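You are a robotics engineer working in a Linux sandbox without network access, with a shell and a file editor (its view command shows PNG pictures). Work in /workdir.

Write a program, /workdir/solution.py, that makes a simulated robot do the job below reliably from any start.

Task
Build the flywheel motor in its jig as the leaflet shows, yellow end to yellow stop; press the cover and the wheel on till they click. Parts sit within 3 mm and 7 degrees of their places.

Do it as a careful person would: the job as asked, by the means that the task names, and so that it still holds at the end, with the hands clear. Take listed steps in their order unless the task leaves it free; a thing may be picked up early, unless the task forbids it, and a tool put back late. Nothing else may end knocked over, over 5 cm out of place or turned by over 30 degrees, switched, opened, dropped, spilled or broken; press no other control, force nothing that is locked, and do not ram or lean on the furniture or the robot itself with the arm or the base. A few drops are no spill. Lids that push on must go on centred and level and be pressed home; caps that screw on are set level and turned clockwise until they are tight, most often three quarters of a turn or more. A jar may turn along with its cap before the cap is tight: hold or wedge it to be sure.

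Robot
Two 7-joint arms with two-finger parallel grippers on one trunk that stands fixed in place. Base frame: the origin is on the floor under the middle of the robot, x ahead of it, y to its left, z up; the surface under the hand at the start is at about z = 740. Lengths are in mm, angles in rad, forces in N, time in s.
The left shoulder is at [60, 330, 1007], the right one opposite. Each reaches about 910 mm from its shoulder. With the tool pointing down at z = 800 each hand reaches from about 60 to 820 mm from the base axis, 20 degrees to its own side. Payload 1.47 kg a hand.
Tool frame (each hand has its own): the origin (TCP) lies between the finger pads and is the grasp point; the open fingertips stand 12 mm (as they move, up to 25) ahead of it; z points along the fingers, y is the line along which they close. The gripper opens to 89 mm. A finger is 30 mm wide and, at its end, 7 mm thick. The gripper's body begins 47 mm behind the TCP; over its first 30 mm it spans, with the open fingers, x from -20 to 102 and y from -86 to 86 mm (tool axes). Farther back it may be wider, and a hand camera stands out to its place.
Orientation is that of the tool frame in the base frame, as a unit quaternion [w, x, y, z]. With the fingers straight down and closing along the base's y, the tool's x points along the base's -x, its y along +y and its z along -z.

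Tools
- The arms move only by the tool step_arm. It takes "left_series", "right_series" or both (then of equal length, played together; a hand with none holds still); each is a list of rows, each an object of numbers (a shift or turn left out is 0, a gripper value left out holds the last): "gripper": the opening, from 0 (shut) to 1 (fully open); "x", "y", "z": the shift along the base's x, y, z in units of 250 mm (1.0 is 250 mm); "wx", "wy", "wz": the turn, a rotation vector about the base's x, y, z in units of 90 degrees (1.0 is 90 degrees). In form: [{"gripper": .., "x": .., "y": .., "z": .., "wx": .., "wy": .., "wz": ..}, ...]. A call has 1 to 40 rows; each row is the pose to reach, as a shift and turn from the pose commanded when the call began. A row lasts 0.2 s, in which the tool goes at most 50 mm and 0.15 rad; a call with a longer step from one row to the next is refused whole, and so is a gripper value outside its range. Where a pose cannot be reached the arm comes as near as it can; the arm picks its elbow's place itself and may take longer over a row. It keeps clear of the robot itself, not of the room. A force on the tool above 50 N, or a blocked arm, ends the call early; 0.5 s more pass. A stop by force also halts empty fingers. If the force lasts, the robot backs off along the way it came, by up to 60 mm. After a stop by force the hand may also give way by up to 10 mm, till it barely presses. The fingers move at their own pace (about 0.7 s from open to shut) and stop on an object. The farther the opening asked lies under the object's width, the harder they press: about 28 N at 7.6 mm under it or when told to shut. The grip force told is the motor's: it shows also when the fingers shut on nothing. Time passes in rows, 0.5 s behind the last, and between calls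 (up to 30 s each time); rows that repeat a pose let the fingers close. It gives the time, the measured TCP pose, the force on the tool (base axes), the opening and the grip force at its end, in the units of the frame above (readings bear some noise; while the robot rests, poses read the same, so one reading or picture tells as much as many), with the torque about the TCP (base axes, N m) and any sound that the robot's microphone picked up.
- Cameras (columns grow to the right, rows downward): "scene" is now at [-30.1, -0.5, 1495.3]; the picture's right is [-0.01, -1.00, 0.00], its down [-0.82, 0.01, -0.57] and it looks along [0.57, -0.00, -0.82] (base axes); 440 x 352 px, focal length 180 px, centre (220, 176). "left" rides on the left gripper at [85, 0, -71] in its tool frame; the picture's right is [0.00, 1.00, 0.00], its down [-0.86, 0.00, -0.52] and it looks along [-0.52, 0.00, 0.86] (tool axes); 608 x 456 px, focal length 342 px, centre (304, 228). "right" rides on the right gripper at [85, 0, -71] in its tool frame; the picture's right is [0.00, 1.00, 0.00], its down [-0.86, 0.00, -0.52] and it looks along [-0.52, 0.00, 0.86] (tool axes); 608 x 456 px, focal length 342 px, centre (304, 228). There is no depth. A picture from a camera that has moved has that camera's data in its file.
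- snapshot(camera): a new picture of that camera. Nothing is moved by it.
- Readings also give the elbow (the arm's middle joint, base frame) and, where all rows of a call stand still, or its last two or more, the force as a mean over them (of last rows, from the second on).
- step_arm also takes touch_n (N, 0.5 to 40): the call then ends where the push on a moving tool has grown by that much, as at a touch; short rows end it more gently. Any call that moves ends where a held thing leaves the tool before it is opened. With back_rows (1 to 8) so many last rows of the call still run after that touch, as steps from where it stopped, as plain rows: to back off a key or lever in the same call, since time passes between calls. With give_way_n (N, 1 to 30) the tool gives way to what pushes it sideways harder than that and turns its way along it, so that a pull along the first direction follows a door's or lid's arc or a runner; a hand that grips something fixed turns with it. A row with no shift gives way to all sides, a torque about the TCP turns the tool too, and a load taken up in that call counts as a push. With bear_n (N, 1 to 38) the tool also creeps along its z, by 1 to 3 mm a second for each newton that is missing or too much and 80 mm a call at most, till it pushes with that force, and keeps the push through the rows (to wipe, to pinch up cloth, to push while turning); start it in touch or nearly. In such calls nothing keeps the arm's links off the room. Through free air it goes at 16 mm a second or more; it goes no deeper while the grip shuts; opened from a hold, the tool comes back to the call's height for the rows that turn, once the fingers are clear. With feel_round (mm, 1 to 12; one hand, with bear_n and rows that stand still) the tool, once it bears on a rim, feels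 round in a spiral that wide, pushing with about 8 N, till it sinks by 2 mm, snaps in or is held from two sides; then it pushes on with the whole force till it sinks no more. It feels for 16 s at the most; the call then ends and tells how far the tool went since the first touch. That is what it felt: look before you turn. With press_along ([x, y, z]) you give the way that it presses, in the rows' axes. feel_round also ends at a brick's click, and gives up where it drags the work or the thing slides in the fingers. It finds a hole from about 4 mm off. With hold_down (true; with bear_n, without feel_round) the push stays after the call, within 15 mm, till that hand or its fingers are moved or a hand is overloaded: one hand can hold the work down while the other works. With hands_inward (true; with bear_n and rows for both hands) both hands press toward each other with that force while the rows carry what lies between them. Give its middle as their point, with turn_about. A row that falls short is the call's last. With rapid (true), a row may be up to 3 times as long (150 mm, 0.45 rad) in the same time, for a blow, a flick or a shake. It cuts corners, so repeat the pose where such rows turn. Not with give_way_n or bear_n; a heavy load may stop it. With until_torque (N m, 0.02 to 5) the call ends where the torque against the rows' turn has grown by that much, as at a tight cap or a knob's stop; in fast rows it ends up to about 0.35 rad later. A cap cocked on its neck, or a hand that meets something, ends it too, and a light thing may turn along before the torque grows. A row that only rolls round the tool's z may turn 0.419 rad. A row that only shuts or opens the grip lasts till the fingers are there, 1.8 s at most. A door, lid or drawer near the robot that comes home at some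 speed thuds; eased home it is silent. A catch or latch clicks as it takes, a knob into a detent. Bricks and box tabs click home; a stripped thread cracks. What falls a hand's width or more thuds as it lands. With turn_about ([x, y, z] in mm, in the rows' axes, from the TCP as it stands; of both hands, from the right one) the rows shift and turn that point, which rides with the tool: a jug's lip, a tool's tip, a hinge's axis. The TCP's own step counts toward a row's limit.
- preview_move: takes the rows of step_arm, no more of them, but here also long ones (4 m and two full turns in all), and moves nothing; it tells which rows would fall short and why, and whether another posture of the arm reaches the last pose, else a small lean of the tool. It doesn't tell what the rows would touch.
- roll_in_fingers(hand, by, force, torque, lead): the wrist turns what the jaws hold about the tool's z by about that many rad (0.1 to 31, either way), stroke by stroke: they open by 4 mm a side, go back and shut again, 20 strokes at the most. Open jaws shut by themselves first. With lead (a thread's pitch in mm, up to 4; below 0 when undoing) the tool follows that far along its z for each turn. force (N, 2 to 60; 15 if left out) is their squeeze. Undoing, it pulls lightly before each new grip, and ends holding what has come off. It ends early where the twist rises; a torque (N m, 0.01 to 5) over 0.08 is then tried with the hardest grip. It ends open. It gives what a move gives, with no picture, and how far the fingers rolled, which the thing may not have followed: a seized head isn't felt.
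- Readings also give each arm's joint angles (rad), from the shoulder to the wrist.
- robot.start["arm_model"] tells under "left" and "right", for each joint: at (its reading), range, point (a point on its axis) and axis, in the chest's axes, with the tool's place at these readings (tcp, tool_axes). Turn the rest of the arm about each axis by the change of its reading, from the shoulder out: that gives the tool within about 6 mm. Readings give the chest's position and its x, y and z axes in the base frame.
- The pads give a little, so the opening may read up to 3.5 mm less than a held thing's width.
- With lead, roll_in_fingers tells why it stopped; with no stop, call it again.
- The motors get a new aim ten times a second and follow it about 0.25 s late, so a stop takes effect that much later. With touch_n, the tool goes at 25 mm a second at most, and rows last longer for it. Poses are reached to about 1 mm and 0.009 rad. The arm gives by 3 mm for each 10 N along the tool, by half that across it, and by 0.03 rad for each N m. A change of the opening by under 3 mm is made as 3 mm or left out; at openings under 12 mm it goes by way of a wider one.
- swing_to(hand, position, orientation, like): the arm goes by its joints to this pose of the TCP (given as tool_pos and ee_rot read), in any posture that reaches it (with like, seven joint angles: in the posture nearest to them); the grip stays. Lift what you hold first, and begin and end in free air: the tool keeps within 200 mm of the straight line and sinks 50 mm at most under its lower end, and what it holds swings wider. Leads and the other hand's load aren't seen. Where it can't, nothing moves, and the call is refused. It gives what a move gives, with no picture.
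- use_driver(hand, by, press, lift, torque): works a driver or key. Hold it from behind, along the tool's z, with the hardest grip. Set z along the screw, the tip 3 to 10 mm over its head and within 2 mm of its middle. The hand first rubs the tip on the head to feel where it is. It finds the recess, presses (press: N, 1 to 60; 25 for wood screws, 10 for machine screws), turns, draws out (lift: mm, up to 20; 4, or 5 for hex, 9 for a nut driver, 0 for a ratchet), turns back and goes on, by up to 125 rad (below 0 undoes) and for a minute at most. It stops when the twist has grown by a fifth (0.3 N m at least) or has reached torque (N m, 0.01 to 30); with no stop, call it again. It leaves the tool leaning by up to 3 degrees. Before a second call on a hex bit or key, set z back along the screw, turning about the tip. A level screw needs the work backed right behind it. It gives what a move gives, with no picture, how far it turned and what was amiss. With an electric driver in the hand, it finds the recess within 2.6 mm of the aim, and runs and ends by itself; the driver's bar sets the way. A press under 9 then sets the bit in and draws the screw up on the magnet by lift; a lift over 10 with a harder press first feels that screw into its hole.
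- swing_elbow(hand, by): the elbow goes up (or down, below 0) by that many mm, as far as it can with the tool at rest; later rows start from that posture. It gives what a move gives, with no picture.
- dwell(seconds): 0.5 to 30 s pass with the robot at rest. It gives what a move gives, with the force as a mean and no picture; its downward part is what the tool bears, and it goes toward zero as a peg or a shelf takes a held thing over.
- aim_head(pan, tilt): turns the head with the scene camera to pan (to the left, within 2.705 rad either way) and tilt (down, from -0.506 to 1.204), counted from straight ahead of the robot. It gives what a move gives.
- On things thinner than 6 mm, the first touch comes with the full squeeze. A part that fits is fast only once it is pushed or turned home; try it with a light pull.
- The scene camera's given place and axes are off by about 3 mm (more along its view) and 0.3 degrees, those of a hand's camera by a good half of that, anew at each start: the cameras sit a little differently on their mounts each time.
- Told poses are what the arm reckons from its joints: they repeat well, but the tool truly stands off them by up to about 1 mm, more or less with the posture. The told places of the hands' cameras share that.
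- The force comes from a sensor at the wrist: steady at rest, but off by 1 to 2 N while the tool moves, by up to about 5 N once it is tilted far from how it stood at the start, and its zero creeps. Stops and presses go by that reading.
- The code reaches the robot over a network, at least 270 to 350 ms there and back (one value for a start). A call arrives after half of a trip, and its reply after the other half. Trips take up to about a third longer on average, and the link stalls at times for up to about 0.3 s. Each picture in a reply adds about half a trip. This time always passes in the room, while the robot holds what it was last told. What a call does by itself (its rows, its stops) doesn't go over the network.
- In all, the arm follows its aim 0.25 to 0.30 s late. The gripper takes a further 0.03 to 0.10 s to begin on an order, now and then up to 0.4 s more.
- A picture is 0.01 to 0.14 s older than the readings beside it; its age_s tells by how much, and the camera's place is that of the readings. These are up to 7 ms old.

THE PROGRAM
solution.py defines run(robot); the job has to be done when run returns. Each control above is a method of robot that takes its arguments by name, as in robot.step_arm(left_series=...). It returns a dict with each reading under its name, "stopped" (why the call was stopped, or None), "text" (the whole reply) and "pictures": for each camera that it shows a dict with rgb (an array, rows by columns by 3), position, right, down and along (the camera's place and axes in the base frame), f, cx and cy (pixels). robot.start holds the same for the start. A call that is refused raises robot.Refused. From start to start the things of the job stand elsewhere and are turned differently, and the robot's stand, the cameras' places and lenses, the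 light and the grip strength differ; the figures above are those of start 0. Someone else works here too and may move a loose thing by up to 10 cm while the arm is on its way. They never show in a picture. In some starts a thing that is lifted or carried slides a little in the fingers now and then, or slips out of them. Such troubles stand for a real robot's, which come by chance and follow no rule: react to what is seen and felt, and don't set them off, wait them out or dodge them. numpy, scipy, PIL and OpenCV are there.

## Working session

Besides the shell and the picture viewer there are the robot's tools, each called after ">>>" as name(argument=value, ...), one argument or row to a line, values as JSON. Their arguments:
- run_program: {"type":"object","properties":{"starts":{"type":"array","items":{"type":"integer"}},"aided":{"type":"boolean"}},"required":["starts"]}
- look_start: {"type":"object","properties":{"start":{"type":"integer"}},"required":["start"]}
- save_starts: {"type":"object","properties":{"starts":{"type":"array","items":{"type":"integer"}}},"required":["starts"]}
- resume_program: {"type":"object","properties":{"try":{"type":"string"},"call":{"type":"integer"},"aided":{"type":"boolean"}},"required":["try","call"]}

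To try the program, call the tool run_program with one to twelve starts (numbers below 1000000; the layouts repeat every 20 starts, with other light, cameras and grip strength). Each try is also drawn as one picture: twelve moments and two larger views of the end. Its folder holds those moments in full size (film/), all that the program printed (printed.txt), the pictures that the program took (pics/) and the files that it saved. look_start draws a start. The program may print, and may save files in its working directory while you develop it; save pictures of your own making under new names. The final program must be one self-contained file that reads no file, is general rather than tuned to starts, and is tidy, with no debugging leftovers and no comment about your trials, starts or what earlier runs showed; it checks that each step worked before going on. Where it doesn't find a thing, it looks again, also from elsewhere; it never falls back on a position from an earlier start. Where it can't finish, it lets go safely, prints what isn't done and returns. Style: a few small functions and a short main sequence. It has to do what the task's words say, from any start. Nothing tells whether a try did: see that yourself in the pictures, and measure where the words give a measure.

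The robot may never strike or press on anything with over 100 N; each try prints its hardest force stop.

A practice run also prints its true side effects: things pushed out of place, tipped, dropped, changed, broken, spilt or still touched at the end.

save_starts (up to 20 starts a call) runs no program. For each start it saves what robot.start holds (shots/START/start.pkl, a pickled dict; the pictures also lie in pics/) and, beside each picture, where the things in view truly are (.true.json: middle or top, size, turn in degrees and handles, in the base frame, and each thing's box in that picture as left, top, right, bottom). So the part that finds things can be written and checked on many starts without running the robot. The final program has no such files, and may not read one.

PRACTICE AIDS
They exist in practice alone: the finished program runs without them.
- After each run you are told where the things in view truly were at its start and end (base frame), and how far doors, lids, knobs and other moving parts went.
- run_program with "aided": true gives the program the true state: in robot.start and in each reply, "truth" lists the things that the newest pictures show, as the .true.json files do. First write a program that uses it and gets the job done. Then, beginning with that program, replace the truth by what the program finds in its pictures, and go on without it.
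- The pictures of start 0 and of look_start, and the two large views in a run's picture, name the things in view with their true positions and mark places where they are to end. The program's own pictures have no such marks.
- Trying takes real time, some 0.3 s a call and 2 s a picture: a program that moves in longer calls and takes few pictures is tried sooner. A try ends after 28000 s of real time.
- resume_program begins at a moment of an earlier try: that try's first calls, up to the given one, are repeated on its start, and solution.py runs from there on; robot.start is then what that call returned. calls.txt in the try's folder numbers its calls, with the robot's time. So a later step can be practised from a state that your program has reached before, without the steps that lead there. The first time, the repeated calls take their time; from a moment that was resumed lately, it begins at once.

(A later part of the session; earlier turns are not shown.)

View /workdir/view/a.png

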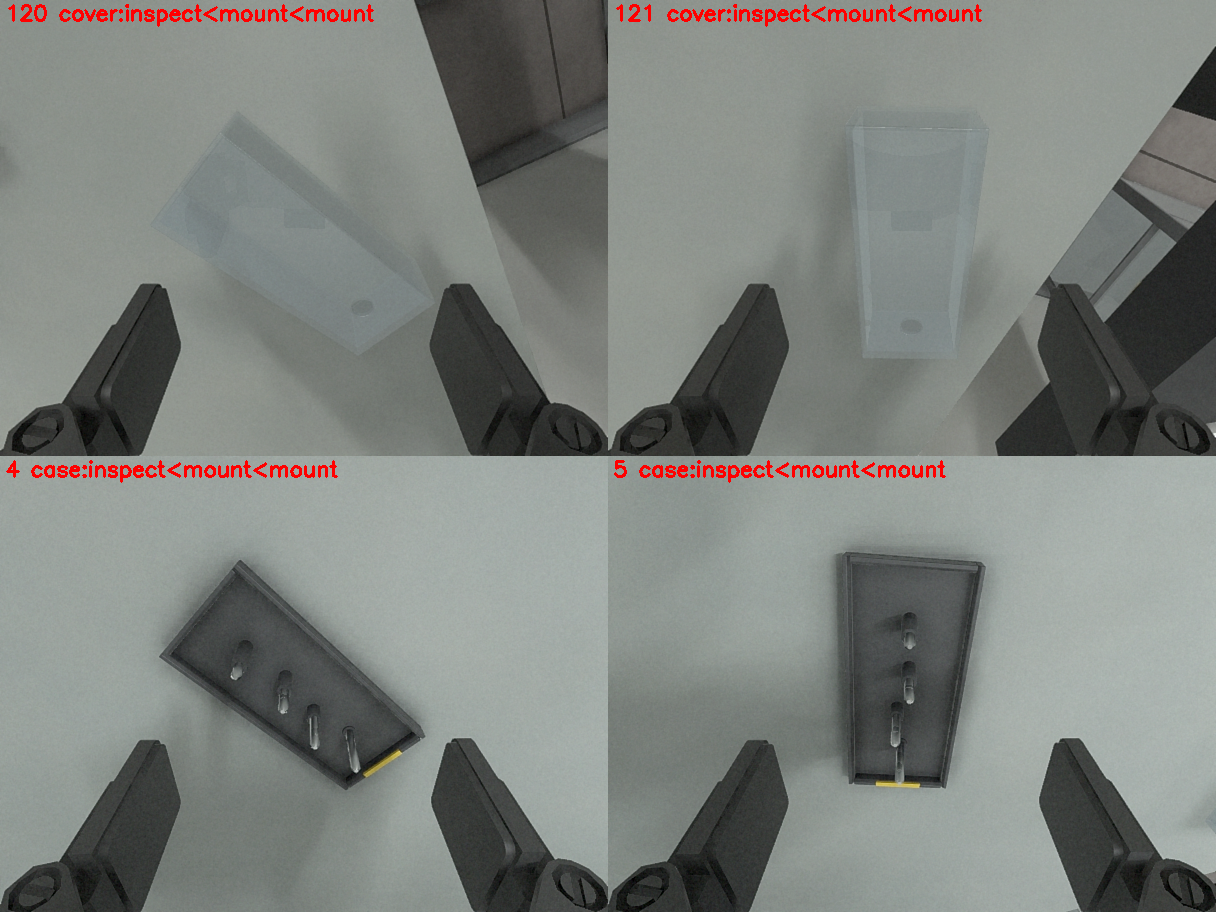

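```bash
cd /workdir; wc -l src/*.py; cat src/main.py
```

```text
   60 src/debug.py
  637 src/main.py
  535 src/main_v1.py
  579 src/main_v2.py
  121 src/see.py
 1932 total
"""Builds the flywheel motor in its jig: case, flywheel, gears, collar, cover, wheel.

Lengths are in mm and yaws in degrees. A pose is [x, y, z, yaw], with z at the thing's underside.
The jig, the case and the cover have their x along their length, away from the yellow end.
"""
from collections import namedtuple
from itertools import product

import cv2
import numpy as np
from scipy.ndimage import map_coordinates
from scipy.optimize import least_squares
from scipy.spatial.transform import Rotation

# ---------------------------------------------------------------- the things

TABLE, MAT, PLATE = 740.0, 744.0, 750.0
PINS = [(-33.8, 0.0), (-11.2, 3.1), (11.3, -1.2), (33.9, 0.0)]
ATTEMPTS = 8

# kind: what it looks like; rest: the level it lies on; grip: the fingertips' height on it;
# width: where it is gripped; seat: its place in the case; clear: the level it is carried at.
Part = namedtuple("Part", "name kind side rest grip width seat clear snaps")
PARTS = [
    Part("case", "case", "left", TABLE, 1.5, 54, (0, 0, 0), 780, False),
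    Part("flywheel", "flywheel", "right", MAT, 6.5, 11, (*PINS[0], 3.6), 789, False),
    Part("first gear", "gear", "right", MAT, 5.5, 11, (*PINS[1], 10.9), 789, False),
    Part("second gear", "gear", "right", MAT, 5.5, 11, (*PINS[2], 16.2), 789, False),
    Part("drive gear", "drive gear", "right", MAT, 11, 8, (*PINS[3], 20.8), 794, False),
    Part("collar", "collar", "right", MAT, 4, 12, (*PINS[0], 18.8), 802, False),
    Part("cover", "cover", "left", TABLE, 12, 47, (0, 0, 4.3), 810, True),
    Part("wheel", "wheel", "right", MAT, 2, 46, (*PINS[3], 38.2), 808, True),
]
HEIGHTS = {"cover": 32, "wheel": 15}

# A patch of one tint: its height on the thing, its size (a diameter, or length and width) and
# the widths of the bands inside and outside its edge that are compared.
Patch = namedtuple("Patch", "tint height size inside outside")
LOOKS = {
    "jig": [Patch("wood", 10, (175, 99), 18, 12)],
    "case": [Patch("dark", 7, (120, 54), 27, 14)],
    "tray": [Patch("green", 4, 190, 95, 0)],
    "cover": [Patch("haze", 29, (120, 52), 26, 14)],
    "flywheel": [Patch("brass", 12, 13, 7, 10), Patch("steel", 7, 34, 8, 0)],
    "gear": [Patch("white", 4, 34, 9, 7), Patch("steel", 12, 12, 6, 0)],
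    "drive gear": [Patch("red", 4, 34, 17, 7)],
    "collar": [Patch("blue", 8, 14, 7, 6)],
    "wheel": [Patch("yellow", 15, 27, 14, 8), Patch("dark", 15, 44, 7, 0)],
}
# What gives a round part's axis exactly, also between the fingers.
MARKS = {
    "flywheel": Patch("shade", 15, 4.2, 2.1, 1.6),
    "gear": Patch("shade", 13.4, 4.2, 2.1, 1.6),
    "drive gear": Patch("red", 2.7, 35, 3, 3),
    "collar": Patch("shade", 12, 4.2, 2.1, 1.6),
    "wheel": Patch("yellow", 15, 27, 2, 2),
}


def box(length, width, low, high, x=0.0):
    return np.array([[x + i * length / 2, j * width / 2, z] for i in (-1, 1) for j in (-1, 1) for z in (low, high)])


# The boxes whose outlines give an oblong thing's pose exactly.
BOXES = {
    "jig": [("warm", box(175, 98.7, 0, 10))],
    "case": [("shade", box(119.4, 53.8, 0, 9)), ("warm", box(3.8, 24.4, 9, 9.2, x=-58.3))],
    "cover": [("cool", box(112.6, 46.8, 0, 32))],
}

# What tells the two ends apart (the yellow stop, the yellow end, the hole), and its x.
ENDS = {
    "jig": (Patch("warm", 17, 5, 3, 0), -63.5),
    "case": (Patch("warm", 9, (24, 4), 2, 3), -58.3),
    "cover": (Patch("warm", 31, 10, 5, 4), PINS[3][0]),
}

# Each tint is a function of the logs of red/green, blue/green and brightness, less the table's.
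TINTS = {
    "wood": lambda r, b, l: np.clip((r - b - 0.15) / 0.25, 0, 1),
    "dark": lambda r, b, l: np.clip((-l - 0.2) / 0.45, 0, 1),
    "haze": lambda r, b, l: 1.7 * np.clip(np.minimum((b - r + 0.03) / 0.13, (l + 0.7) / 0.2), 0, 1),
    "yellow": lambda r, b, l: np.clip(np.minimum((r - b - 0.3) / 0.3, (0.6 - r) / 0.15), 0, 1),
    "white": lambda r, b, l: np.clip((l + r + b) / 0.45, -1.5, 1.5),
    "brass": lambda r, b, l: np.clip(np.minimum((r - b - 0.08) / 0.3, (0.6 - r) / 0.15), 0, 1),
    "steel": lambda r, b, l: np.clip(np.minimum((0.5 - abs(r - b)) / 0.3, (l + 1.1) / 0.4), 0, 1),
    "green": lambda r, b, l: np.clip(-np.maximum(r, b) / 0.1, 0, 1),
    "red": lambda r, b, l: np.clip((r - 0.3) / 0.3, 0, 1),
    "blue": lambda r, b, l: np.clip((b - r - 0.15) / 0.35, 0, 1),
    "shade": lambda r, b, l: -2 * np.exp(l / 2),
    "warm": lambda r, b, l: r - b,
    "cool": lambda r, b, l: np.clip(b - r, -0.05, 0.3),
}

# ---------------------------------------------------------------- the hand and its camera, in tool axes

DOWN = Rotation.from_euler("y", 180, degrees=True)
CAMERA_PLACE = np.array([85.0, 0.0, -71.0])
CAMERA_AXES = np.array([[0, 1, 0], [-0.8559, 0, -0.5172], [-0.5172, 0, 0.8559]])
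OPEN = 89.0
GRIP_YAWS = -90, -40, -130
# An elbow-up posture of the parked arm, from which the wrist has room to turn.
POSTURES = {"left": [0.5, -0.3, -0.3, 1.8, -0.1, 1.7, -2.2], "right": [1.1, -0.5, -0.7, 1.7, -0.3, 1.8, -1.9]}
# The outline of one open finger, and the part of the picture that it fills.
FINGER_EDGES = np.array([
    [[15, -52.16, -2], [15, -52.13, 8]], [[15, -51, 10.4], [15, -46.8, 10.39]],
    [[9.7, -44.4, 10.2], [-9, -44.4, 10.13]], [[-14.1, -44.4, 5.5], [-14.15, -44.4, -15]],
    [[10, -56.86, -16], [10, -56.76, -3.5]]])
FINGER_PIXELS = np.array([[115, 272], [160, 272], [190, 345], [150, 456], [0, 456], [0, 400]])


class Trouble(Exception):
    """The job cannot go on."""


def turn(yaw):
    return Rotation.from_euler("z", yaw, degrees=True)


def placed(pose, points):
    return pose[:3] + turn(pose[3]).apply(points)


def apart(a, b):
    return np.hypot(*(a[:2] - b[:2]))


def fingertip(opening):
    """How far the fingertips stand ahead of the TCP."""
    return np.sqrt(55 ** 2 - (opening / 2 - 9) ** 2) - 29.7


# ---------------------------------------------------------------- seeing

class View:
    """A picture with its camera's place and axes (rows: right, down, along)."""

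    def __init__(self, picture, place, axes, table_colour=None):
        self.place, self.axes = np.array(place, float), np.array(axes, float)
        self.f, self.centre = picture["f"], np.array([picture["cx"], picture["cy"]]) - 0.5
        red, green, blue = cv2.split(np.log(cv2.GaussianBlur(np.float32(picture["rgb"]), (0, 0), 0.8) + 8))
        self.colours = np.dstack([red - green, blue - green, green])
        if table_colour is None:
            table_colour = np.nanmedian(self.plan(self.colours, [520, 0], TABLE, 250, 4), (0, 1))
        self.table_colour = table_colour
        self.colours -= table_colour

    def project(self, points):
        seen = (points - self.place) @ self.axes.T
        return self.centre + self.f * seen[..., :2] / np.maximum(seen[..., 2:], 1)

    def tint(self, name):
        return TINTS[name](*cv2.split(self.colours))

    def hide(self, pixels):
        cv2.fillConvexPoly(self.colours, cv2.convexHull(np.int32(pixels)), (np.nan,) * 3)

    def plan(self, image, middle, z, reach, cell):
        """The image laid on the level z, indexed [x, y] round middle; NaN where it is not seen."""
        steps = np.arange(-round(reach / cell), round(reach / cell) + 1) * cell
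        points = np.stack(np.meshgrid(middle[0] + steps, middle[1] + steps, z, indexing="ij"), -1)
        pixels = np.float32(self.project(points[:, :, 0]))
        return cv2.remap(image, pixels, None, cv2.INTER_LINEAR, borderValue=(np.nan,) * 3)


def sample(image, pixels):
    return map_coordinates(image, [pixels[..., 1], pixels[..., 0]], order=1, cval=np.nan)


def bands(patch, yaw, cell):
    """Averaging kernels for the band inside a patch's edge and for the band outside it."""
    n = int((np.linalg.norm(patch.size) / 2 + patch.outside) / cell) + 1
    x, y = np.mgrid[-n:n + 1, -n:n + 1] * cell
    if np.isscalar(patch.size):
        beyond = np.hypot(x, y) - patch.size / 2
    else:
        own = (x + 1j * y) * np.exp(-1j * np.radians(yaw))
        beyond = np.maximum(abs(own.real) - patch.size[0] / 2, abs(own.imag) - patch.size[1] / 2)
    for low, high in (-patch.inside, 0), (0, patch.outside):
        band = np.clip((beyond - low) / cell + 0.5, 0, 1) - np.clip((beyond - high) / cell + 0.5, 0, 1)
        yield np.float32(band / max(band.sum(), 1))


def match(views, patches, near, reach, cell):
    """The pose within reach of near at which all views show all patches best, and its score."""
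    span = reach + max(np.linalg.norm(p.size) / 2 + p.outside for p in patches)
    plans = [(p, v.plan(v.tint(p.tint), near, near[2] + p.height, span, cell)) for p in patches for v in views]
    n = len(plans[0][1]) // 2
    offsets = np.mgrid[-n:n + 1, -n:n + 1] * cell
    pose, best = None, -np.inf
    for yaw in [0] if np.isscalar(patches[0].size) else range(0, 180, 5):
        score = np.where(np.hypot(*offsets) <= reach, np.inf, -9)
        for patch, plan in plans:
            inner, outer = bands(patch, yaw, cell)
            score = np.minimum(score, cv2.filter2D(np.nan_to_num(plan, nan=-1), -1, inner)
                               - cv2.filter2D(np.nan_to_num(plan, nan=1), -1, outer))
        if score.max() > best:
            best = score.max()
            _, hills = cv2.connectedComponents(np.uint8(score >= best - 0.08 * abs(best)))
            pose = np.r_[near[:2] + offsets[:, hills == hills.flat[score.argmax()]].mean(1), near[2], yaw]
    return pose, best


def match_levels(views, patches, near, reach, cell, levels):
    """The best match on any of these levels."""
    return max((match(views, patches, np.r_[near[:2], z], reach, cell) for z in levels), key=lambda found: found[1])


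def triangulate(views, mark, near):
    """The pose of a round part, from where each view shows its mark."""
    rays = [match([view], [mark], near, 4, 0.2)[0][:3] + [0, 0, mark.height] - view.place for view in views]
    across = [np.eye(3) - np.outer(ray, ray) / (ray @ ray) for ray in rays]
    point = np.linalg.solve(sum(across), sum(a @ view.place for a, view in zip(across, views)))
    return np.r_[point - [0, 0, mark.height], 0]


def edge_points(view, edges):
    """Points along edges (n x 2 x 3), and the picture's direction to the left of the edge at each."""
    points, normals = [], []
    for start, end in edges:
        du, dv = view.project(end) - view.project(start)
        count = int(np.clip(np.hypot(du, dv) / 3, 1, 40))
        points.append(start + (end - start) * (np.arange(count)[:, None] + 0.5) / count)
        normals.append(np.tile([dv, -du] / np.hypot(du, dv), (count, 1)))
    return np.concatenate(points), np.concatenate(normals)


def steepest_fall(image, pixels, normals, reach):
    """How far along each normal the image falls most steeply; NaN where it does not fall."""
    steps = np.arange(-reach - 1, reach + 1.1, 0.5)
    profile = sample(image, pixels[:, None] + normals[:, None] * steps[:, None])
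    fall = np.nan_to_num(profile[:, :-2] - profile[:, 2:])
    k, rows = fall[:, 1:-1].argmax(1) + 1, np.arange(len(fall))
    before, peak, after = fall[rows, k - 1], fall[rows, k], fall[rows, k + 1]
    between = np.clip(0.5 * (after - before) / np.maximum(2 * peak - before - after, 1e-6), -1, 1)
    return np.where(peak > 0, steps[k + 1] + 0.5 * between, np.nan)


def fit_edges(outlines, pivot, slack):
    """Shifts and turns outlines (view, tint, edges) about pivot onto the pictures' edges.

    slack is the expected size of the three shifts and turns (rad). Returns these, and the
    share of the outlines that was seen.
    """
    views, images = zip(*((view, view.tint(tint)) for view, tint, _ in outlines))
    points, normals = zip(*(edge_points(view, edges) for view, _, edges in outlines))
    owner = np.concatenate([np.full(len(p), k) for k, p in enumerate(points)])
    normals, scale = np.concatenate(normals), np.r_[slack, 0.5]

    def pixels(change):
        motion = change * scale
        moved = [pivot + motion[:3] + Rotation.from_rotvec(motion[3:6]).apply(p - pivot) for p in points]
        return np.concatenate([view.project(p) for view, p in zip(views, moved)]) + normals * motion[6]

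    def misfit(change):
        return np.r_[np.nan_to_num(((pixels(change) - found) * normals).sum(1), nan=9), 0.3 * change]

    change = np.zeros(7)
    for reach in 16, 8, 3, 2:
        found = pixels(change)
        for k, image in enumerate(images):
            own = owner == k
            found[own] += normals[own] * steepest_fall(image, found[own], normals[own], reach)[:, None]
        change = least_squares(misfit, change, loss="cauchy", f_scale=reach / 6).x
    return (change * scale)[:6], np.mean(abs(misfit(change)[:-7]) < 0.7)


def fit_boxes(views, kind, pose, level=True):
    """An oblong thing's exact pose, its tilt, and the share of its outline that was seen."""
    outlines = []
    for view in views:
        for tint, corners in BOXES[kind]:
            corners = placed(pose, corners)
            hull = corners[cv2.convexHull(np.float32(view.project(corners)), returnPoints=False).ravel()]
            outlines.append((view, tint, np.stack([hull, np.roll(hull, -1, 0)], 1)))
    motion, share = fit_edges(outlines, pose[:3], [3, 3, 0, 0, 0, 0.05] if level else [3, 3, 3, 0.1, 0.1, 0.05])
    return pose + [*motion[:3], np.degrees(motion[5])], np.degrees(np.hypot(*motion[3:5])), share


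def camera_mount(picture):
    """The hand camera's place and axes, from how it sees the open fingers, and the share seen."""
    view = View(picture, CAMERA_PLACE, CAMERA_AXES, table_colour=np.float32([0, 0, 5]))
    edges = np.concatenate([FINGER_EDGES, FINGER_EDGES[:, ::-1] * [1, -1, 1]])
    return fit_edges([(view, "shade", edges)], CAMERA_PLACE, [3, 3, 3, 0.003, 0.003, 0.003])


def right_way_round(views, kind, pose):
    """The pose, turned round if its yellow end or its hole says so; None if that is unclear."""
    (patch, x), poses = ENDS[kind], [pose, pose + [0, 0, 0, 180]]
    contrasts = [sum(match([view], [patch], placed(trial, [x, 0, 0]), 3, 0.5)[1] for view in views) for trial in poses]
    return poses[np.argmax(contrasts)] if np.ptp(contrasts) > 0.02 else None


def measure_round(views, part, near):
    """A round part's pose, on whatever it lies, or None if it is not near."""
    pose, score = match_levels(views, LOOKS[part.kind], near, 70, 1.5, TABLE + np.arange(0, 56, 4))
    if score < 0.4:
        return None
    pose = triangulate(views, MARKS[part.kind], pose)
    return np.r_[pose[:2], part.rest, 0] if abs(pose[2] - part.rest) < 2 else pose


def measure_oblong(views, part, near):
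    """An oblong part's pose, on whatever it lies, or None if it is not near."""
    pose, score = match_levels(views, LOOKS[part.kind], near, 70, 3, TABLE + np.arange(0, 40, 8))
    if score < 0.4:
        return None
    pose, tilt, share = fit_boxes(views, part.kind, pose, level=False)
    if abs(pose[2] - part.rest) > 3 or tilt > 3:
        return pose
    pose = right_way_round(views, part.kind, np.r_[pose[:2], part.rest, pose[3]])
    return None if pose is None else fit_boxes(views, part.kind, pose)[0]


# ---------------------------------------------------------------- moving

class Hand:
    """One arm with its tool pointing down. Its yaw is the direction in which its camera looks."""

    def __init__(self, robot, side):
        self.robot, self.side, self.reply = robot, side, robot.start
        self.sign = 1 if side == "left" else -1
        self.shoulder = np.array([60, 330 * self.sign])
        self.mounts, self.table_colour = [], None
        self.table_colour = self.view(robot.start["pictures"][side]).table_colour
        self.aim, self.aim_rotation = self.place, self.rotation
        self.take_stock()

    @property
    def place(self):
        return np.array(self.reply[self.side + "_tool_pos"], float)

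    @property
    def rotation(self):
        return Rotation.from_quat(np.roll(self.reply[self.side + "_ee_rot"], -1))

    @property
    def opening(self):
        return self.reply[self.side + "_opening"]

    def view(self, picture):
        if self.opening > OPEN - 1 and len(self.mounts) < 7:
            mount, share = camera_mount(picture)
            if share > 0.9:
                self.mounts.append(mount)
        mount = np.median(self.mounts, 0) if self.mounts else np.zeros(6)
        twist = Rotation.from_rotvec(mount[3:]).inv()
        place = self.place + self.rotation.apply(CAMERA_PLACE - twist.apply(mount[:3]))
        return View(picture, place, (self.rotation * twist).apply(CAMERA_AXES), self.table_colour)

    def look(self):
        view = self.view(self.robot.snapshot(camera=self.side)["pictures"][self.side])
        if self.opening > OPEN - 1:
            view.hide(FINGER_PIXELS)
            view.hide([608, 0] + FINGER_PIXELS * [-1, 1])
        return view

    def take_stock(self, trust=1.0):
        """Draws the pose that is taken to be the commanded one toward the measured one."""
        self.aim = self.aim + trust * (self.place - self.aim)
        self.aim_rotation = Rotation.concatenate([self.aim_rotation, self.rotation]).mean([1 - trust, trust])
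        self.yaw = self.wound((self.aim_rotation * DOWN.inv()).as_rotvec(degrees=True)[2])

    def move(self, to, yaw=None, opening=None, step=45, **limits):
        """Goes straight to a place; returns whether it got there without a stop."""
        to, yaw = np.array(to, float), self.yaw if yaw is None else yaw
        way = to - self.aim
        count = int(np.clip(np.ceil(max(np.linalg.norm(way) / step, abs(yaw - self.yaw) / 7.5)), 1, 38))
        rows = []
        for share in np.arange(1, count + 1) / count:
            rotation = turn(self.yaw + share * (yaw - self.yaw)) * DOWN
            values = np.r_[share * way / 250, (rotation * self.aim_rotation.inv()).as_rotvec() / (np.pi / 2)]
            rows.append(dict(zip(("x", "y", "z", "wx", "wy", "wz"), values.tolist())))
            if opening is not None:
                rows[-1]["gripper"] = min(opening / OPEN, 1.0)
        self.reply = self.robot.step_arm(**{self.side + "_series": rows + rows[-1:] * 2}, **limits)
        self.aim, self.aim_rotation, self.yaw = to, rotation, yaw
        stopped = self.reply["stopped"]
        if stopped and "row's line" in stopped:
            self.aim = to + way * ((self.place - to) @ way) / (way @ way)
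        elif stopped or np.linalg.norm(self.place - to) > 3:
            self.take_stock()
            return False
        return not stopped

    def level(self, z, **how):
        return self.move([*self.aim[:2], z], **how)

    def grip(self, opening):
        self.move(self.aim, opening=opening)

    def feel_round(self):
        self.reply = self.robot.step_arm(**{self.side + "_series": [{}] * 3}, bear_n=5, feel_round=4)
        self.take_stock()

    def travel(self, to, yaw=None, opening=None):
        """Goes to a place with the empty hand, above everything on the table."""
        high = max(to[2], 850)
        for _ in range(3):
            if ((self.aim[2] > 840 or self.level(850)) and self.move([*to[:2], high], yaw, opening)
                    and (high == to[2] or self.move(to, step=20))):
                return self.take_stock(0.4)
            if "force" in (self.reply["stopped"] or ""):
                break
        raise Trouble(f"the {self.side} arm was stopped on its way")

    def park(self):
        """Goes up and out of the way, and takes up its usual posture."""
        place, yaw = [420, 300 * self.sign, 1180], 45 * self.sign
        self.level(max(self.aim[2], 850))
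        self.move(place, yaw, OPEN)
        orientation = np.roll((turn(yaw) * DOWN).as_quat(), 1).tolist()
        self.reply = self.robot.swing_to(hand=self.side, position=place, orientation=orientation,
                                         like=POSTURES[self.side])
        self.take_stock()

    def wound(self, yaw):
        """The same yaw, counted the way that this wrist turns."""
        return self.sign * ((self.sign * yaw + 40) % 360 - 40)

    def holds(self, part):
        return abs(self.opening - part.width) < 3

    def wrist_yaws(self, pose):
        """The yaw along a pose, and one askew to it, that keep the wrist in its range."""
        least = self.sign * np.degrees(np.arctan2(*(pose[:2] - self.shoulder)[::-1])) + 20
        more = (self.sign * pose[3] - least) % 180
        return self.sign * (least + np.array([more, more - 50 if more > 50 else more + 50]))

    def within_reach(self, place):
        """The nearest place on the level that the raised hand reaches with ease."""
        out = place - self.shoulder
        return self.shoulder + out * min(1, 560 / np.linalg.norm(out))


# ---------------------------------------------------------------- the steps

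def overview(robot, kind, near):
    """The rough pose of the jig or the tray, from the head's camera."""
    for pan in 0, -0.3, 0.3:
        robot.aim_head(pan=pan, tilt=0.95)
        picture = robot.snapshot(camera="scene")["pictures"]["scene"]
        scene = View(picture, picture["position"], [picture[axis] for axis in ("right", "down", "along")])
        pose, score = match([scene], LOOKS[kind], np.array([*near, TABLE]), 220, 4)
        if score > 0.4:
            return pose
    raise Trouble(f"the {kind} is not to be seen")


def survey(hand, jig, back=12, z=850):
    """A view along the jig."""
    yaw = 90 * hand.sign + (jig[3] % 180 - 90)
    hand.travel(placed(np.r_[jig[:2], 0, yaw], [-back, 0, z]), yaw, OPEN)
    return [hand.look()]


def find_jig(robot, hand):
    """The empty jig's pose, the right way round."""
    near = overview(robot, "jig", [530, 0])
    for back, z in (12, 850), (30, 880), (10, 900):
        views = survey(hand, near, back, z)
        pose, _, share = fit_boxes(views, "jig", match(views, LOOKS["jig"], near, 30, 2)[0])
        jig = right_way_round(views, "jig", pose)
        if share > 0.5 and jig is not None:
            return jig
    raise Trouble("the jig cannot be made out")


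def search(hand, part, jig, near):
    """A loose part's rough pose. Two views must agree, so that what the leaflet pictures does not count."""
    found, best = None, 0.5
    for dx, before, z, reach in (0, 50, 1000, 120), (-40, 160, 1040, 120), (0, -60, 1040, 220), (-100, 60, 1060, 260):
        x, y = hand.within_reach(near[:2] + [dx, -before * hand.sign])
        views = []
        for side in 50, -50:
            hand.travel([x + side, y, z], 90 * hand.sign, OPEN)
            views.append(hand.look())
            views[-1].hide(views[-1].project(placed(jig, box(120, 54, 10, 50))))
        oblong = part.kind in BOXES
        pose, score = match(views, LOOKS[part.kind], np.r_[near[:2], part.rest], reach + 160 * oblong, 4 if oblong else 2)
        if score > best:
            found, best = pose, score
        if best > 0.6:
            break
    if found is None:
        raise Trouble(f"the {part.name} is not to be found")
    return found


def inspect(hand, part, jig, near, grip_yaw):
    """Looks at a part from two sides, ending ready to grip it; gives its exact pose, or None if it is gone."""
    twins = [other for other in PARTS[:PARTS.index(part)] if other.kind == part.kind]
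    for _ in range(3):
        yaw, askew = hand.wrist_yaws(near if part.kind in BOXES else np.r_[near[:3], grip_yaw])
        hand.travel(near[:3] + [0, 0, 70], askew, OPEN)
        views = [hand.look()]
        hand.move(hand.aim, yaw)
        views.append(hand.look())
        for view, twin in product(views, twins):
            view.hide(view.project(placed(seat_of(twin, jig), box(8, 8, 10, 14))))
        pose = (measure_oblong if part.kind in BOXES else measure_round)(views, part, near)
        if pose is None or np.linalg.norm(pose[:3] - near[:3]) < 20:
            return pose
        near = pose
    return None


def pick(hand, part, pose):
    """Grips a part; gives its pose from the tool, or None."""
    oblong = part.kind in BOXES
    hand.move([*pose[:2], hand.aim[2]], hand.wrist_yaws(pose)[0] if oblong else None, part.width + 17)
    z = pose[2] + part.grip + fingertip(part.width)
    if not hand.level(z, step=3, touch_n=5) and hand.place[2] > z + 4:
        return None
    along = turn(-hand.yaw).apply(pose[:3] - hand.place) * [1, 0, 1]
    hand.grip(0)
    if not hand.holds(part):
        hand.grip(part.width + 17)
        return None
    if oblong:
        return np.r_[along, pose[3] - hand.yaw]
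    axis = match([hand.look()], [MARKS[part.kind]], placed(np.r_[hand.place, hand.yaw], along), 4, 0.2)[0]
    return np.r_[turn(-hand.yaw).apply(axis[:3] - hand.place), 0]


def carry(hand, part, held, poses):
    """Lifts a held part and brings it over each pose in turn; gives the tool's height for it to be at the last."""
    high = max(part.clear - held[2], hand.aim[2] + 20)
    hand.level(high, step=10)
    for pose in poses:
        yaw = hand.wound(pose[3] - held[3])
        if hand.holds(part):
            hand.move([*(pose[:3] - turn(yaw).apply(held[:3]))[:2], high], yaw, step=25)
    return poses[-1][2] - held[2]


def lower(hand, z):
    """Lowers the hand till it touches, at about the height z."""
    hand.level(z - 3, step=1.5, touch_n=4)


def caught(hand):
    """Whether what the hand holds is caught from both sides, as on its pin or in its pocket."""
    hand.level(hand.aim[2] + 2)
    middle, blocked = hand.aim, []
    for side in 4, -4:
        blocked.append(not hand.move(middle + turn(hand.yaw).apply([0, side, 0]), step=0.5, touch_n=4))
        hand.move(middle)
    return all(blocked)


def insert(hand, part, held, seat):
    """Brings a held part in from the side and feels it into its seat; tells whether it got there."""
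    side = np.sign(turn(-seat[3]).apply(hand.place - seat[:3])[1])
    z = carry(hand, part, held, [np.r_[placed(seat, [0, 80 * side, 0]), seat[3]], seat])
    if hand.holds(part):
        lower(hand, z)
    for _ in range(3):
        before = hand.place[2]
        if before < z + 2 or not hand.holds(part):
            break
        hand.feel_round()
        if hand.place[2] > before - 1:
            break
    # A part that has slid down in the fingers is seated with the hand still high.
    return hand.holds(part) and (hand.place[2] < z + 2 or caught(hand))


def put_on(hand, part, pose, seat, spot):
    """Takes a part to its seat; one that lies askew or does not go in is laid down at spot."""
    held = pick(hand, part, pose)
    if held is None:
        return False
    seated = pose[2] == part.rest and insert(hand, part, held, seat)
    if not seated and hand.holds(part):
        z = carry(hand, part, held, [spot])
        if hand.holds(part):
            lower(hand, z)
    if hand.opening > 3:
        hand.grip(part.width + 10)
    return seated


def press(hand, part, seat):
    """Presses a part home with the shut fingertips, if it lies right for that; tells whether it clicked."""
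    top = seat[2] + HEIGHTS[part.kind] + fingertip(0)
    hand.level(top + 40, step=10)
    hand.move([*seat[:2], top + 40], opening=0)
    for force, step in (5, 3), (22, 1), (32, 1), (39, 1):
        hand.level(top - 28, step=step, touch_n=force)
        clicked = "snap" in hand.reply["text"]
        if clicked or abs(hand.place[2] - top) > 5:
            break
    hand.level(top + 40, step=10)
    return clicked


def seat_of(part, jig):
    return np.r_[placed(jig, np.add(part.seat, [0, 0, PLATE - TABLE])), jig[3]]


def mount(hand, part, jig, home):
    """Finds a part and puts it on; where it is moved, slips or does not go in, finds it again."""
    seat = seat_of(part, fit_boxes(survey(hand, jig), "jig", jig)[0])
    near = spot = search(hand, part, jig, home)
    for attempt in range(ATTEMPTS):
        pose = inspect(hand, part, jig, near, GRIP_YAWS[attempt % len(GRIP_YAWS)])
        if pose is None:
            near = search(hand, part, jig, home)
            continue
        if pose[2] == part.rest and apart(pose, jig) > 120:
            spot = pose if part.kind in BOXES else np.r_[pose[:3], hand.yaw]
        done = np.linalg.norm(pose[:3] - seat[:3]) < 3 or put_on(hand, part, pose, seat, spot)
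        if part.snaps and apart(hand.place, seat) < 8:
            done = press(hand, part, seat)
        if done:
            return
        near = np.r_[hand.place[:2], 780, hand.yaw]
    raise Trouble(f"the {part.name} did not go on")


def run(robot):
    hands = {side: Hand(robot, side) for side in ("left", "right")}
    hand = hands["left"]
    try:
        for side in hands:
            hands[side].park()
        tray = overview(robot, "tray", [530, -250])
        jig = find_jig(robot, hand)
        for part in PARTS:
            if hand.side != part.side:
                hand.park()
            hand = hands[part.side]
            mount(hand, part, jig, tray if part.rest == MAT else jig + [-20, 200, 0, 0])
    except (Trouble, robot.Refused) as trouble:
        print("Not done:", trouble)
    hand.park()
```

```bash
cd /workdir; cat src/debug.py; cat src/build.sh; ls; ls dev; cat dev/drop.py; cat dev/mkdrop.sh; cat dev/p.sh; cat dev/ev.sh
```

```text
# ======== debugging hooks (development only)
import pickle, sys, inspect as _inspect
np.set_printoptions(precision=2, suppress=True, linewidth=200)
LOG = []
_F = open('dbg.txt', 'w')
def _p(*a): print(*a, file=_F, flush=True)
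def _stack():
    fs = [f for f in _inspect.stack(0) if f.filename == _inspect.stack(0)[0].filename and not f.function.startswith('_') and f.function not in ('run', '<module>')]
    part = next((f.frame.f_locals['part'].name for f in fs if 'part' in f.frame.f_locals), '')
    return part + ':' + '<'.join(f.function for f in fs[:3])
_look0 = Hand.look
class _Spy:
    def __init__(self, robot): self.robot = robot
    def snapshot(self, **k): self.r = self.robot.snapshot(**k); return self.r
def _look(self):
    robot = self.robot; spy = self.robot = _Spy(robot); v = _look0(self); self.robot = robot
    r = spy.r; pic = r['pictures'][self.side]
    LOG.append(dict(tag=_stack(), side=self.side, png=cv2.imencode('.png', pic['rgb'])[1], f=pic['f'], cx=pic['cx'], cy=pic['cy'], place=v.place, axes=v.axes, table=v.table_colour,
                    tool=self.place, q=self.reply[self.side + '_ee_rot'], yaw=self.yaw, opening=self.opening, truth=r.get('truth'), mounts=list(self.mounts)))
    name = {'case': 'motor case', 'cover': 'motor cover', 'first gear': 'double gear', 'second gear': 'double gear', 'wheel': 'road wheel'}; part = LOG[-1]['tag'].split(':')[0]
    T = [t for t in r.get('truth') or [] if t['name'] == name.get(part, part)]
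    t = min(T, key=lambda t: apart(np.array(t['centre']), self.place)) if T else None
    _p('  look', len(LOG) - 1, LOG[-1]['tag'], t and 'TRUE %s foot %.0f yaw %.0f tilt %.0f' % (np.int32(t['centre']), t['foot_top_z'][0], t['yaw'], t['tilt']))
    return v
Hand.look = _look
_move0 = Hand.move
def _move(self, to, yaw=None, opening=None, step=45, **kw):
    ok = _move0(self, to, yaw, opening, step, **kw); r = self.reply; k = self.side + '_'
    extra = [l for l in r['text'].split('\n') if l and not l.startswith(('left_', 'right_', 'time_s', 'chest', 'head pan', 'left joints', 'right joints', 'stopped', 'truth'))]
    stop = (r['stopped'] or '').replace('the force on the tool changed by as much as was asked', 'touch').replace("; the commanded pose now lies on the row's line, as far along as the tool got", '')
    _p('%5.0f %s %-28s to %s yaw %.1f err %s F %s op %.1f q %s el %s %s %s %s' % (r['time_s'], self.side[0], _stack()[:28], np.round(to, 1), self.yaw, np.round(self.place - np.array(to), 1), r[k + 'wrist_force'], self.opening,
          ','.join('%.1f' % q for q in r[k + 'joint angles']), np.round(r[k + 'elbow'])[1:].astype(int), kw or '', stop and 'STOP ' + stop, extra or ''))
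    return ok
Hand.move = _move
_feel0 = Hand.feel_round
def _feel(self):
    _feel0(self); r = self.reply
    _p('%5.0f FEEL at' % r['time_s'], self.place, r[self.side + '_wrist_force'], self.opening, (r['stopped'] or '')[:90], [l for l in r['text'].split('\n') if 'first touch' in l or 'heard' in l])
Hand.feel_round = _feel
_park0 = Hand.park
def _park(self):
    _park0(self); r = self.reply
    _p('%5.0f PARK' % r['time_s'], self.side, self.place, round(self.yaw, 1), np.round(r[self.side + '_joint angles'], 1), r['stopped'])
Hand.park = _park
def _wrap(name):
    f = globals()[name]
    def _g(*a, **k):
        out = f(*a, **k)
        if True:
            what = [x if isinstance(x, str) else x.name if isinstance(x, Part) else x[0].tint for x in a if isinstance(x, (str, Part)) or isinstance(x, list) and isinstance(x[0], Patch)]
            _p('     ', name, *what, *[np.round(o, 2) if isinstance(o, (np.ndarray, float, np.floating)) else o for o in (out if isinstance(out, tuple) else [out])])
        return out
    globals()[name] = _g
for _n in ('match_levels', 'triangulate', 'fit_boxes', 'right_way_round', 'search', 'inspect', 'pick', 'caught', 'insert', 'press'): _wrap(_n)
_run0 = run
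def run(robot):
    try: _run0(robot)
    finally: pickle.dump(LOG, open('log.pkl', 'wb'))
#!/bin/bash
cd /workdir/src
if [ "$1" = clean ]; then cp main.py ../solution.py; else cat main.py debug.py > ../solution.py; fi
dev
pics
runs
shots
solution.py
src
start0
view
arm.py
cal.py
data.py
dr.py
drop.py
ev.sh
geo.py
held.py
lg.py
lib.py
mkdrop.sh
p.sh
segs.npy
show.py
t1.py
t10.py
t11.py
t12.py
t13.py
t14.py
t15.py
t16.py
t17.py
t18.py
t19.py
t2.py
t20.py
t21.py
t22.py
t23.py
t24.py
t25.py
t26.py
t27.py
t28.py
t3.py
t30.py
t31.py
t32.py
t33.py
t4.py
t5.py
t6.py
t7.py
t8.py
t9.py
x1.py
x2.py

# ======== practice only: lets each part go on its way, to exercise the recovery
_D = dict(left=None, gone=0.0)
class _Dropper:
    def __init__(self, robot): self._r = robot
    def __getattr__(self, k): return getattr(self._r, k)
    def step_arm(self, **k):
        key = next(x for x in k if x.endswith('series')); rows = k[key]
        if _D['left'] is None or not _D.get('armed'): return self._r.step_arm(**k)
        xy = np.array([[0, 0]] + [[r.get('x', 0), r.get('y', 0)] for r in rows]) * 250
        cum = np.cumsum(np.linalg.norm(np.diff(xy, axis=0), axis=1))
        if cum[-1] < _D['left']:
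            _D['left'] -= cum[-1]; return self._r.step_arm(**k)
        i = int(np.argmax(cum >= _D['left'])); _D['left'] = None
        k[key] = rows[:i] + [dict(r, gripper=min(1, (_D['width'] + 8) / 89)) for r in rows[i:i + 3]]
        self._r.step_arm(**k)
        r = self._r.step_arm(**{key: [{'gripper': 0.0}]})
        r['stopped'] = 'the held thing left the tool (forced)'
        return r
_insert1, _mount1 = insert, mount
def insert(hand, part, held, seat):
    if part.name in DROP and part.name not in _D:
        _D[part.name] = 1; _D['width'] = part.width
        side = np.sign(turn(-seat[3]).apply(hand.place - seat[:3])[1])
        total = apart(hand.place, placed(seat, [0, 80 * side, 0])) + 80
        _D['left'] = _rng.uniform(*SPAN) * total if SPAN[1] <= 1 else max(total - _rng.uniform(*SPAN), 1)
    _D['armed'] = True
    try: return _insert1(hand, part, held, seat)
    finally: _D['armed'] = False
def mount(hand, part, jig, home):
    try:
        _mount1(hand, part, jig, home); _p('RESULT', part.name, 'ok')
    except Trouble as t:
        _p('RESULT', part.name, 'FAILED', t)
        if part.name == 'case': raise
    if part.name == DROP[-1]: raise Trouble('end of practice')
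_run1 = run
def run(robot):
    global _rng
    _rng = np.random.default_rng(int(abs(robot.start['left_tool_pos'][0]) * 10) + SEED)
    _run1(_Dropper(robot))
#!/bin/bash
# usage: mkdrop.sh "'case','flywheel'" "0.1,1.0" seed
cd /workdir; (cat src/main.py src/debug.py; echo "DROP=[$1]; SPAN=($2); SEED=$3"; cat dev/drop.py) > solution.py
#!/bin/bash
f=/workdir/runs/$1/dbg.txt; [ -f $f ] || f=/workdir/runs/$1/printed.txt
grep -v -E "camera_mount|match warm" $f | sed -E "s/; the commanded pose is now the measured one//; s/stopped in row ([0-9]+) \((left|right) hand\):/r\1/; s/\{'touch_n': ([0-9]+)\}/t\1/; s/ +/ /g; s/<mount//; s/ el \[[^]]*\]//; s/'(left|right) joints allow[^']*'//" | if [ "$2" = q ]; then cat; else sed -E 's/ q [-0-9.,]+//'; fi
#!/bin/bash
# irregular events of runs
for d in /workdir/runs/$1_start*; do r=$(basename $d); echo "== $r"; /workdir/dev/p.sh $r | grep -E "FEEL|left the tool|False|level<pick.*STOP|force|None$" | grep -v PARK | sed -E 's/r3 it sank and bears again.*the com/sank/; s/.the (left|right) tool went since the first touch//; s/ F \[[^]]*\]//' | cut -c1-150; done
```

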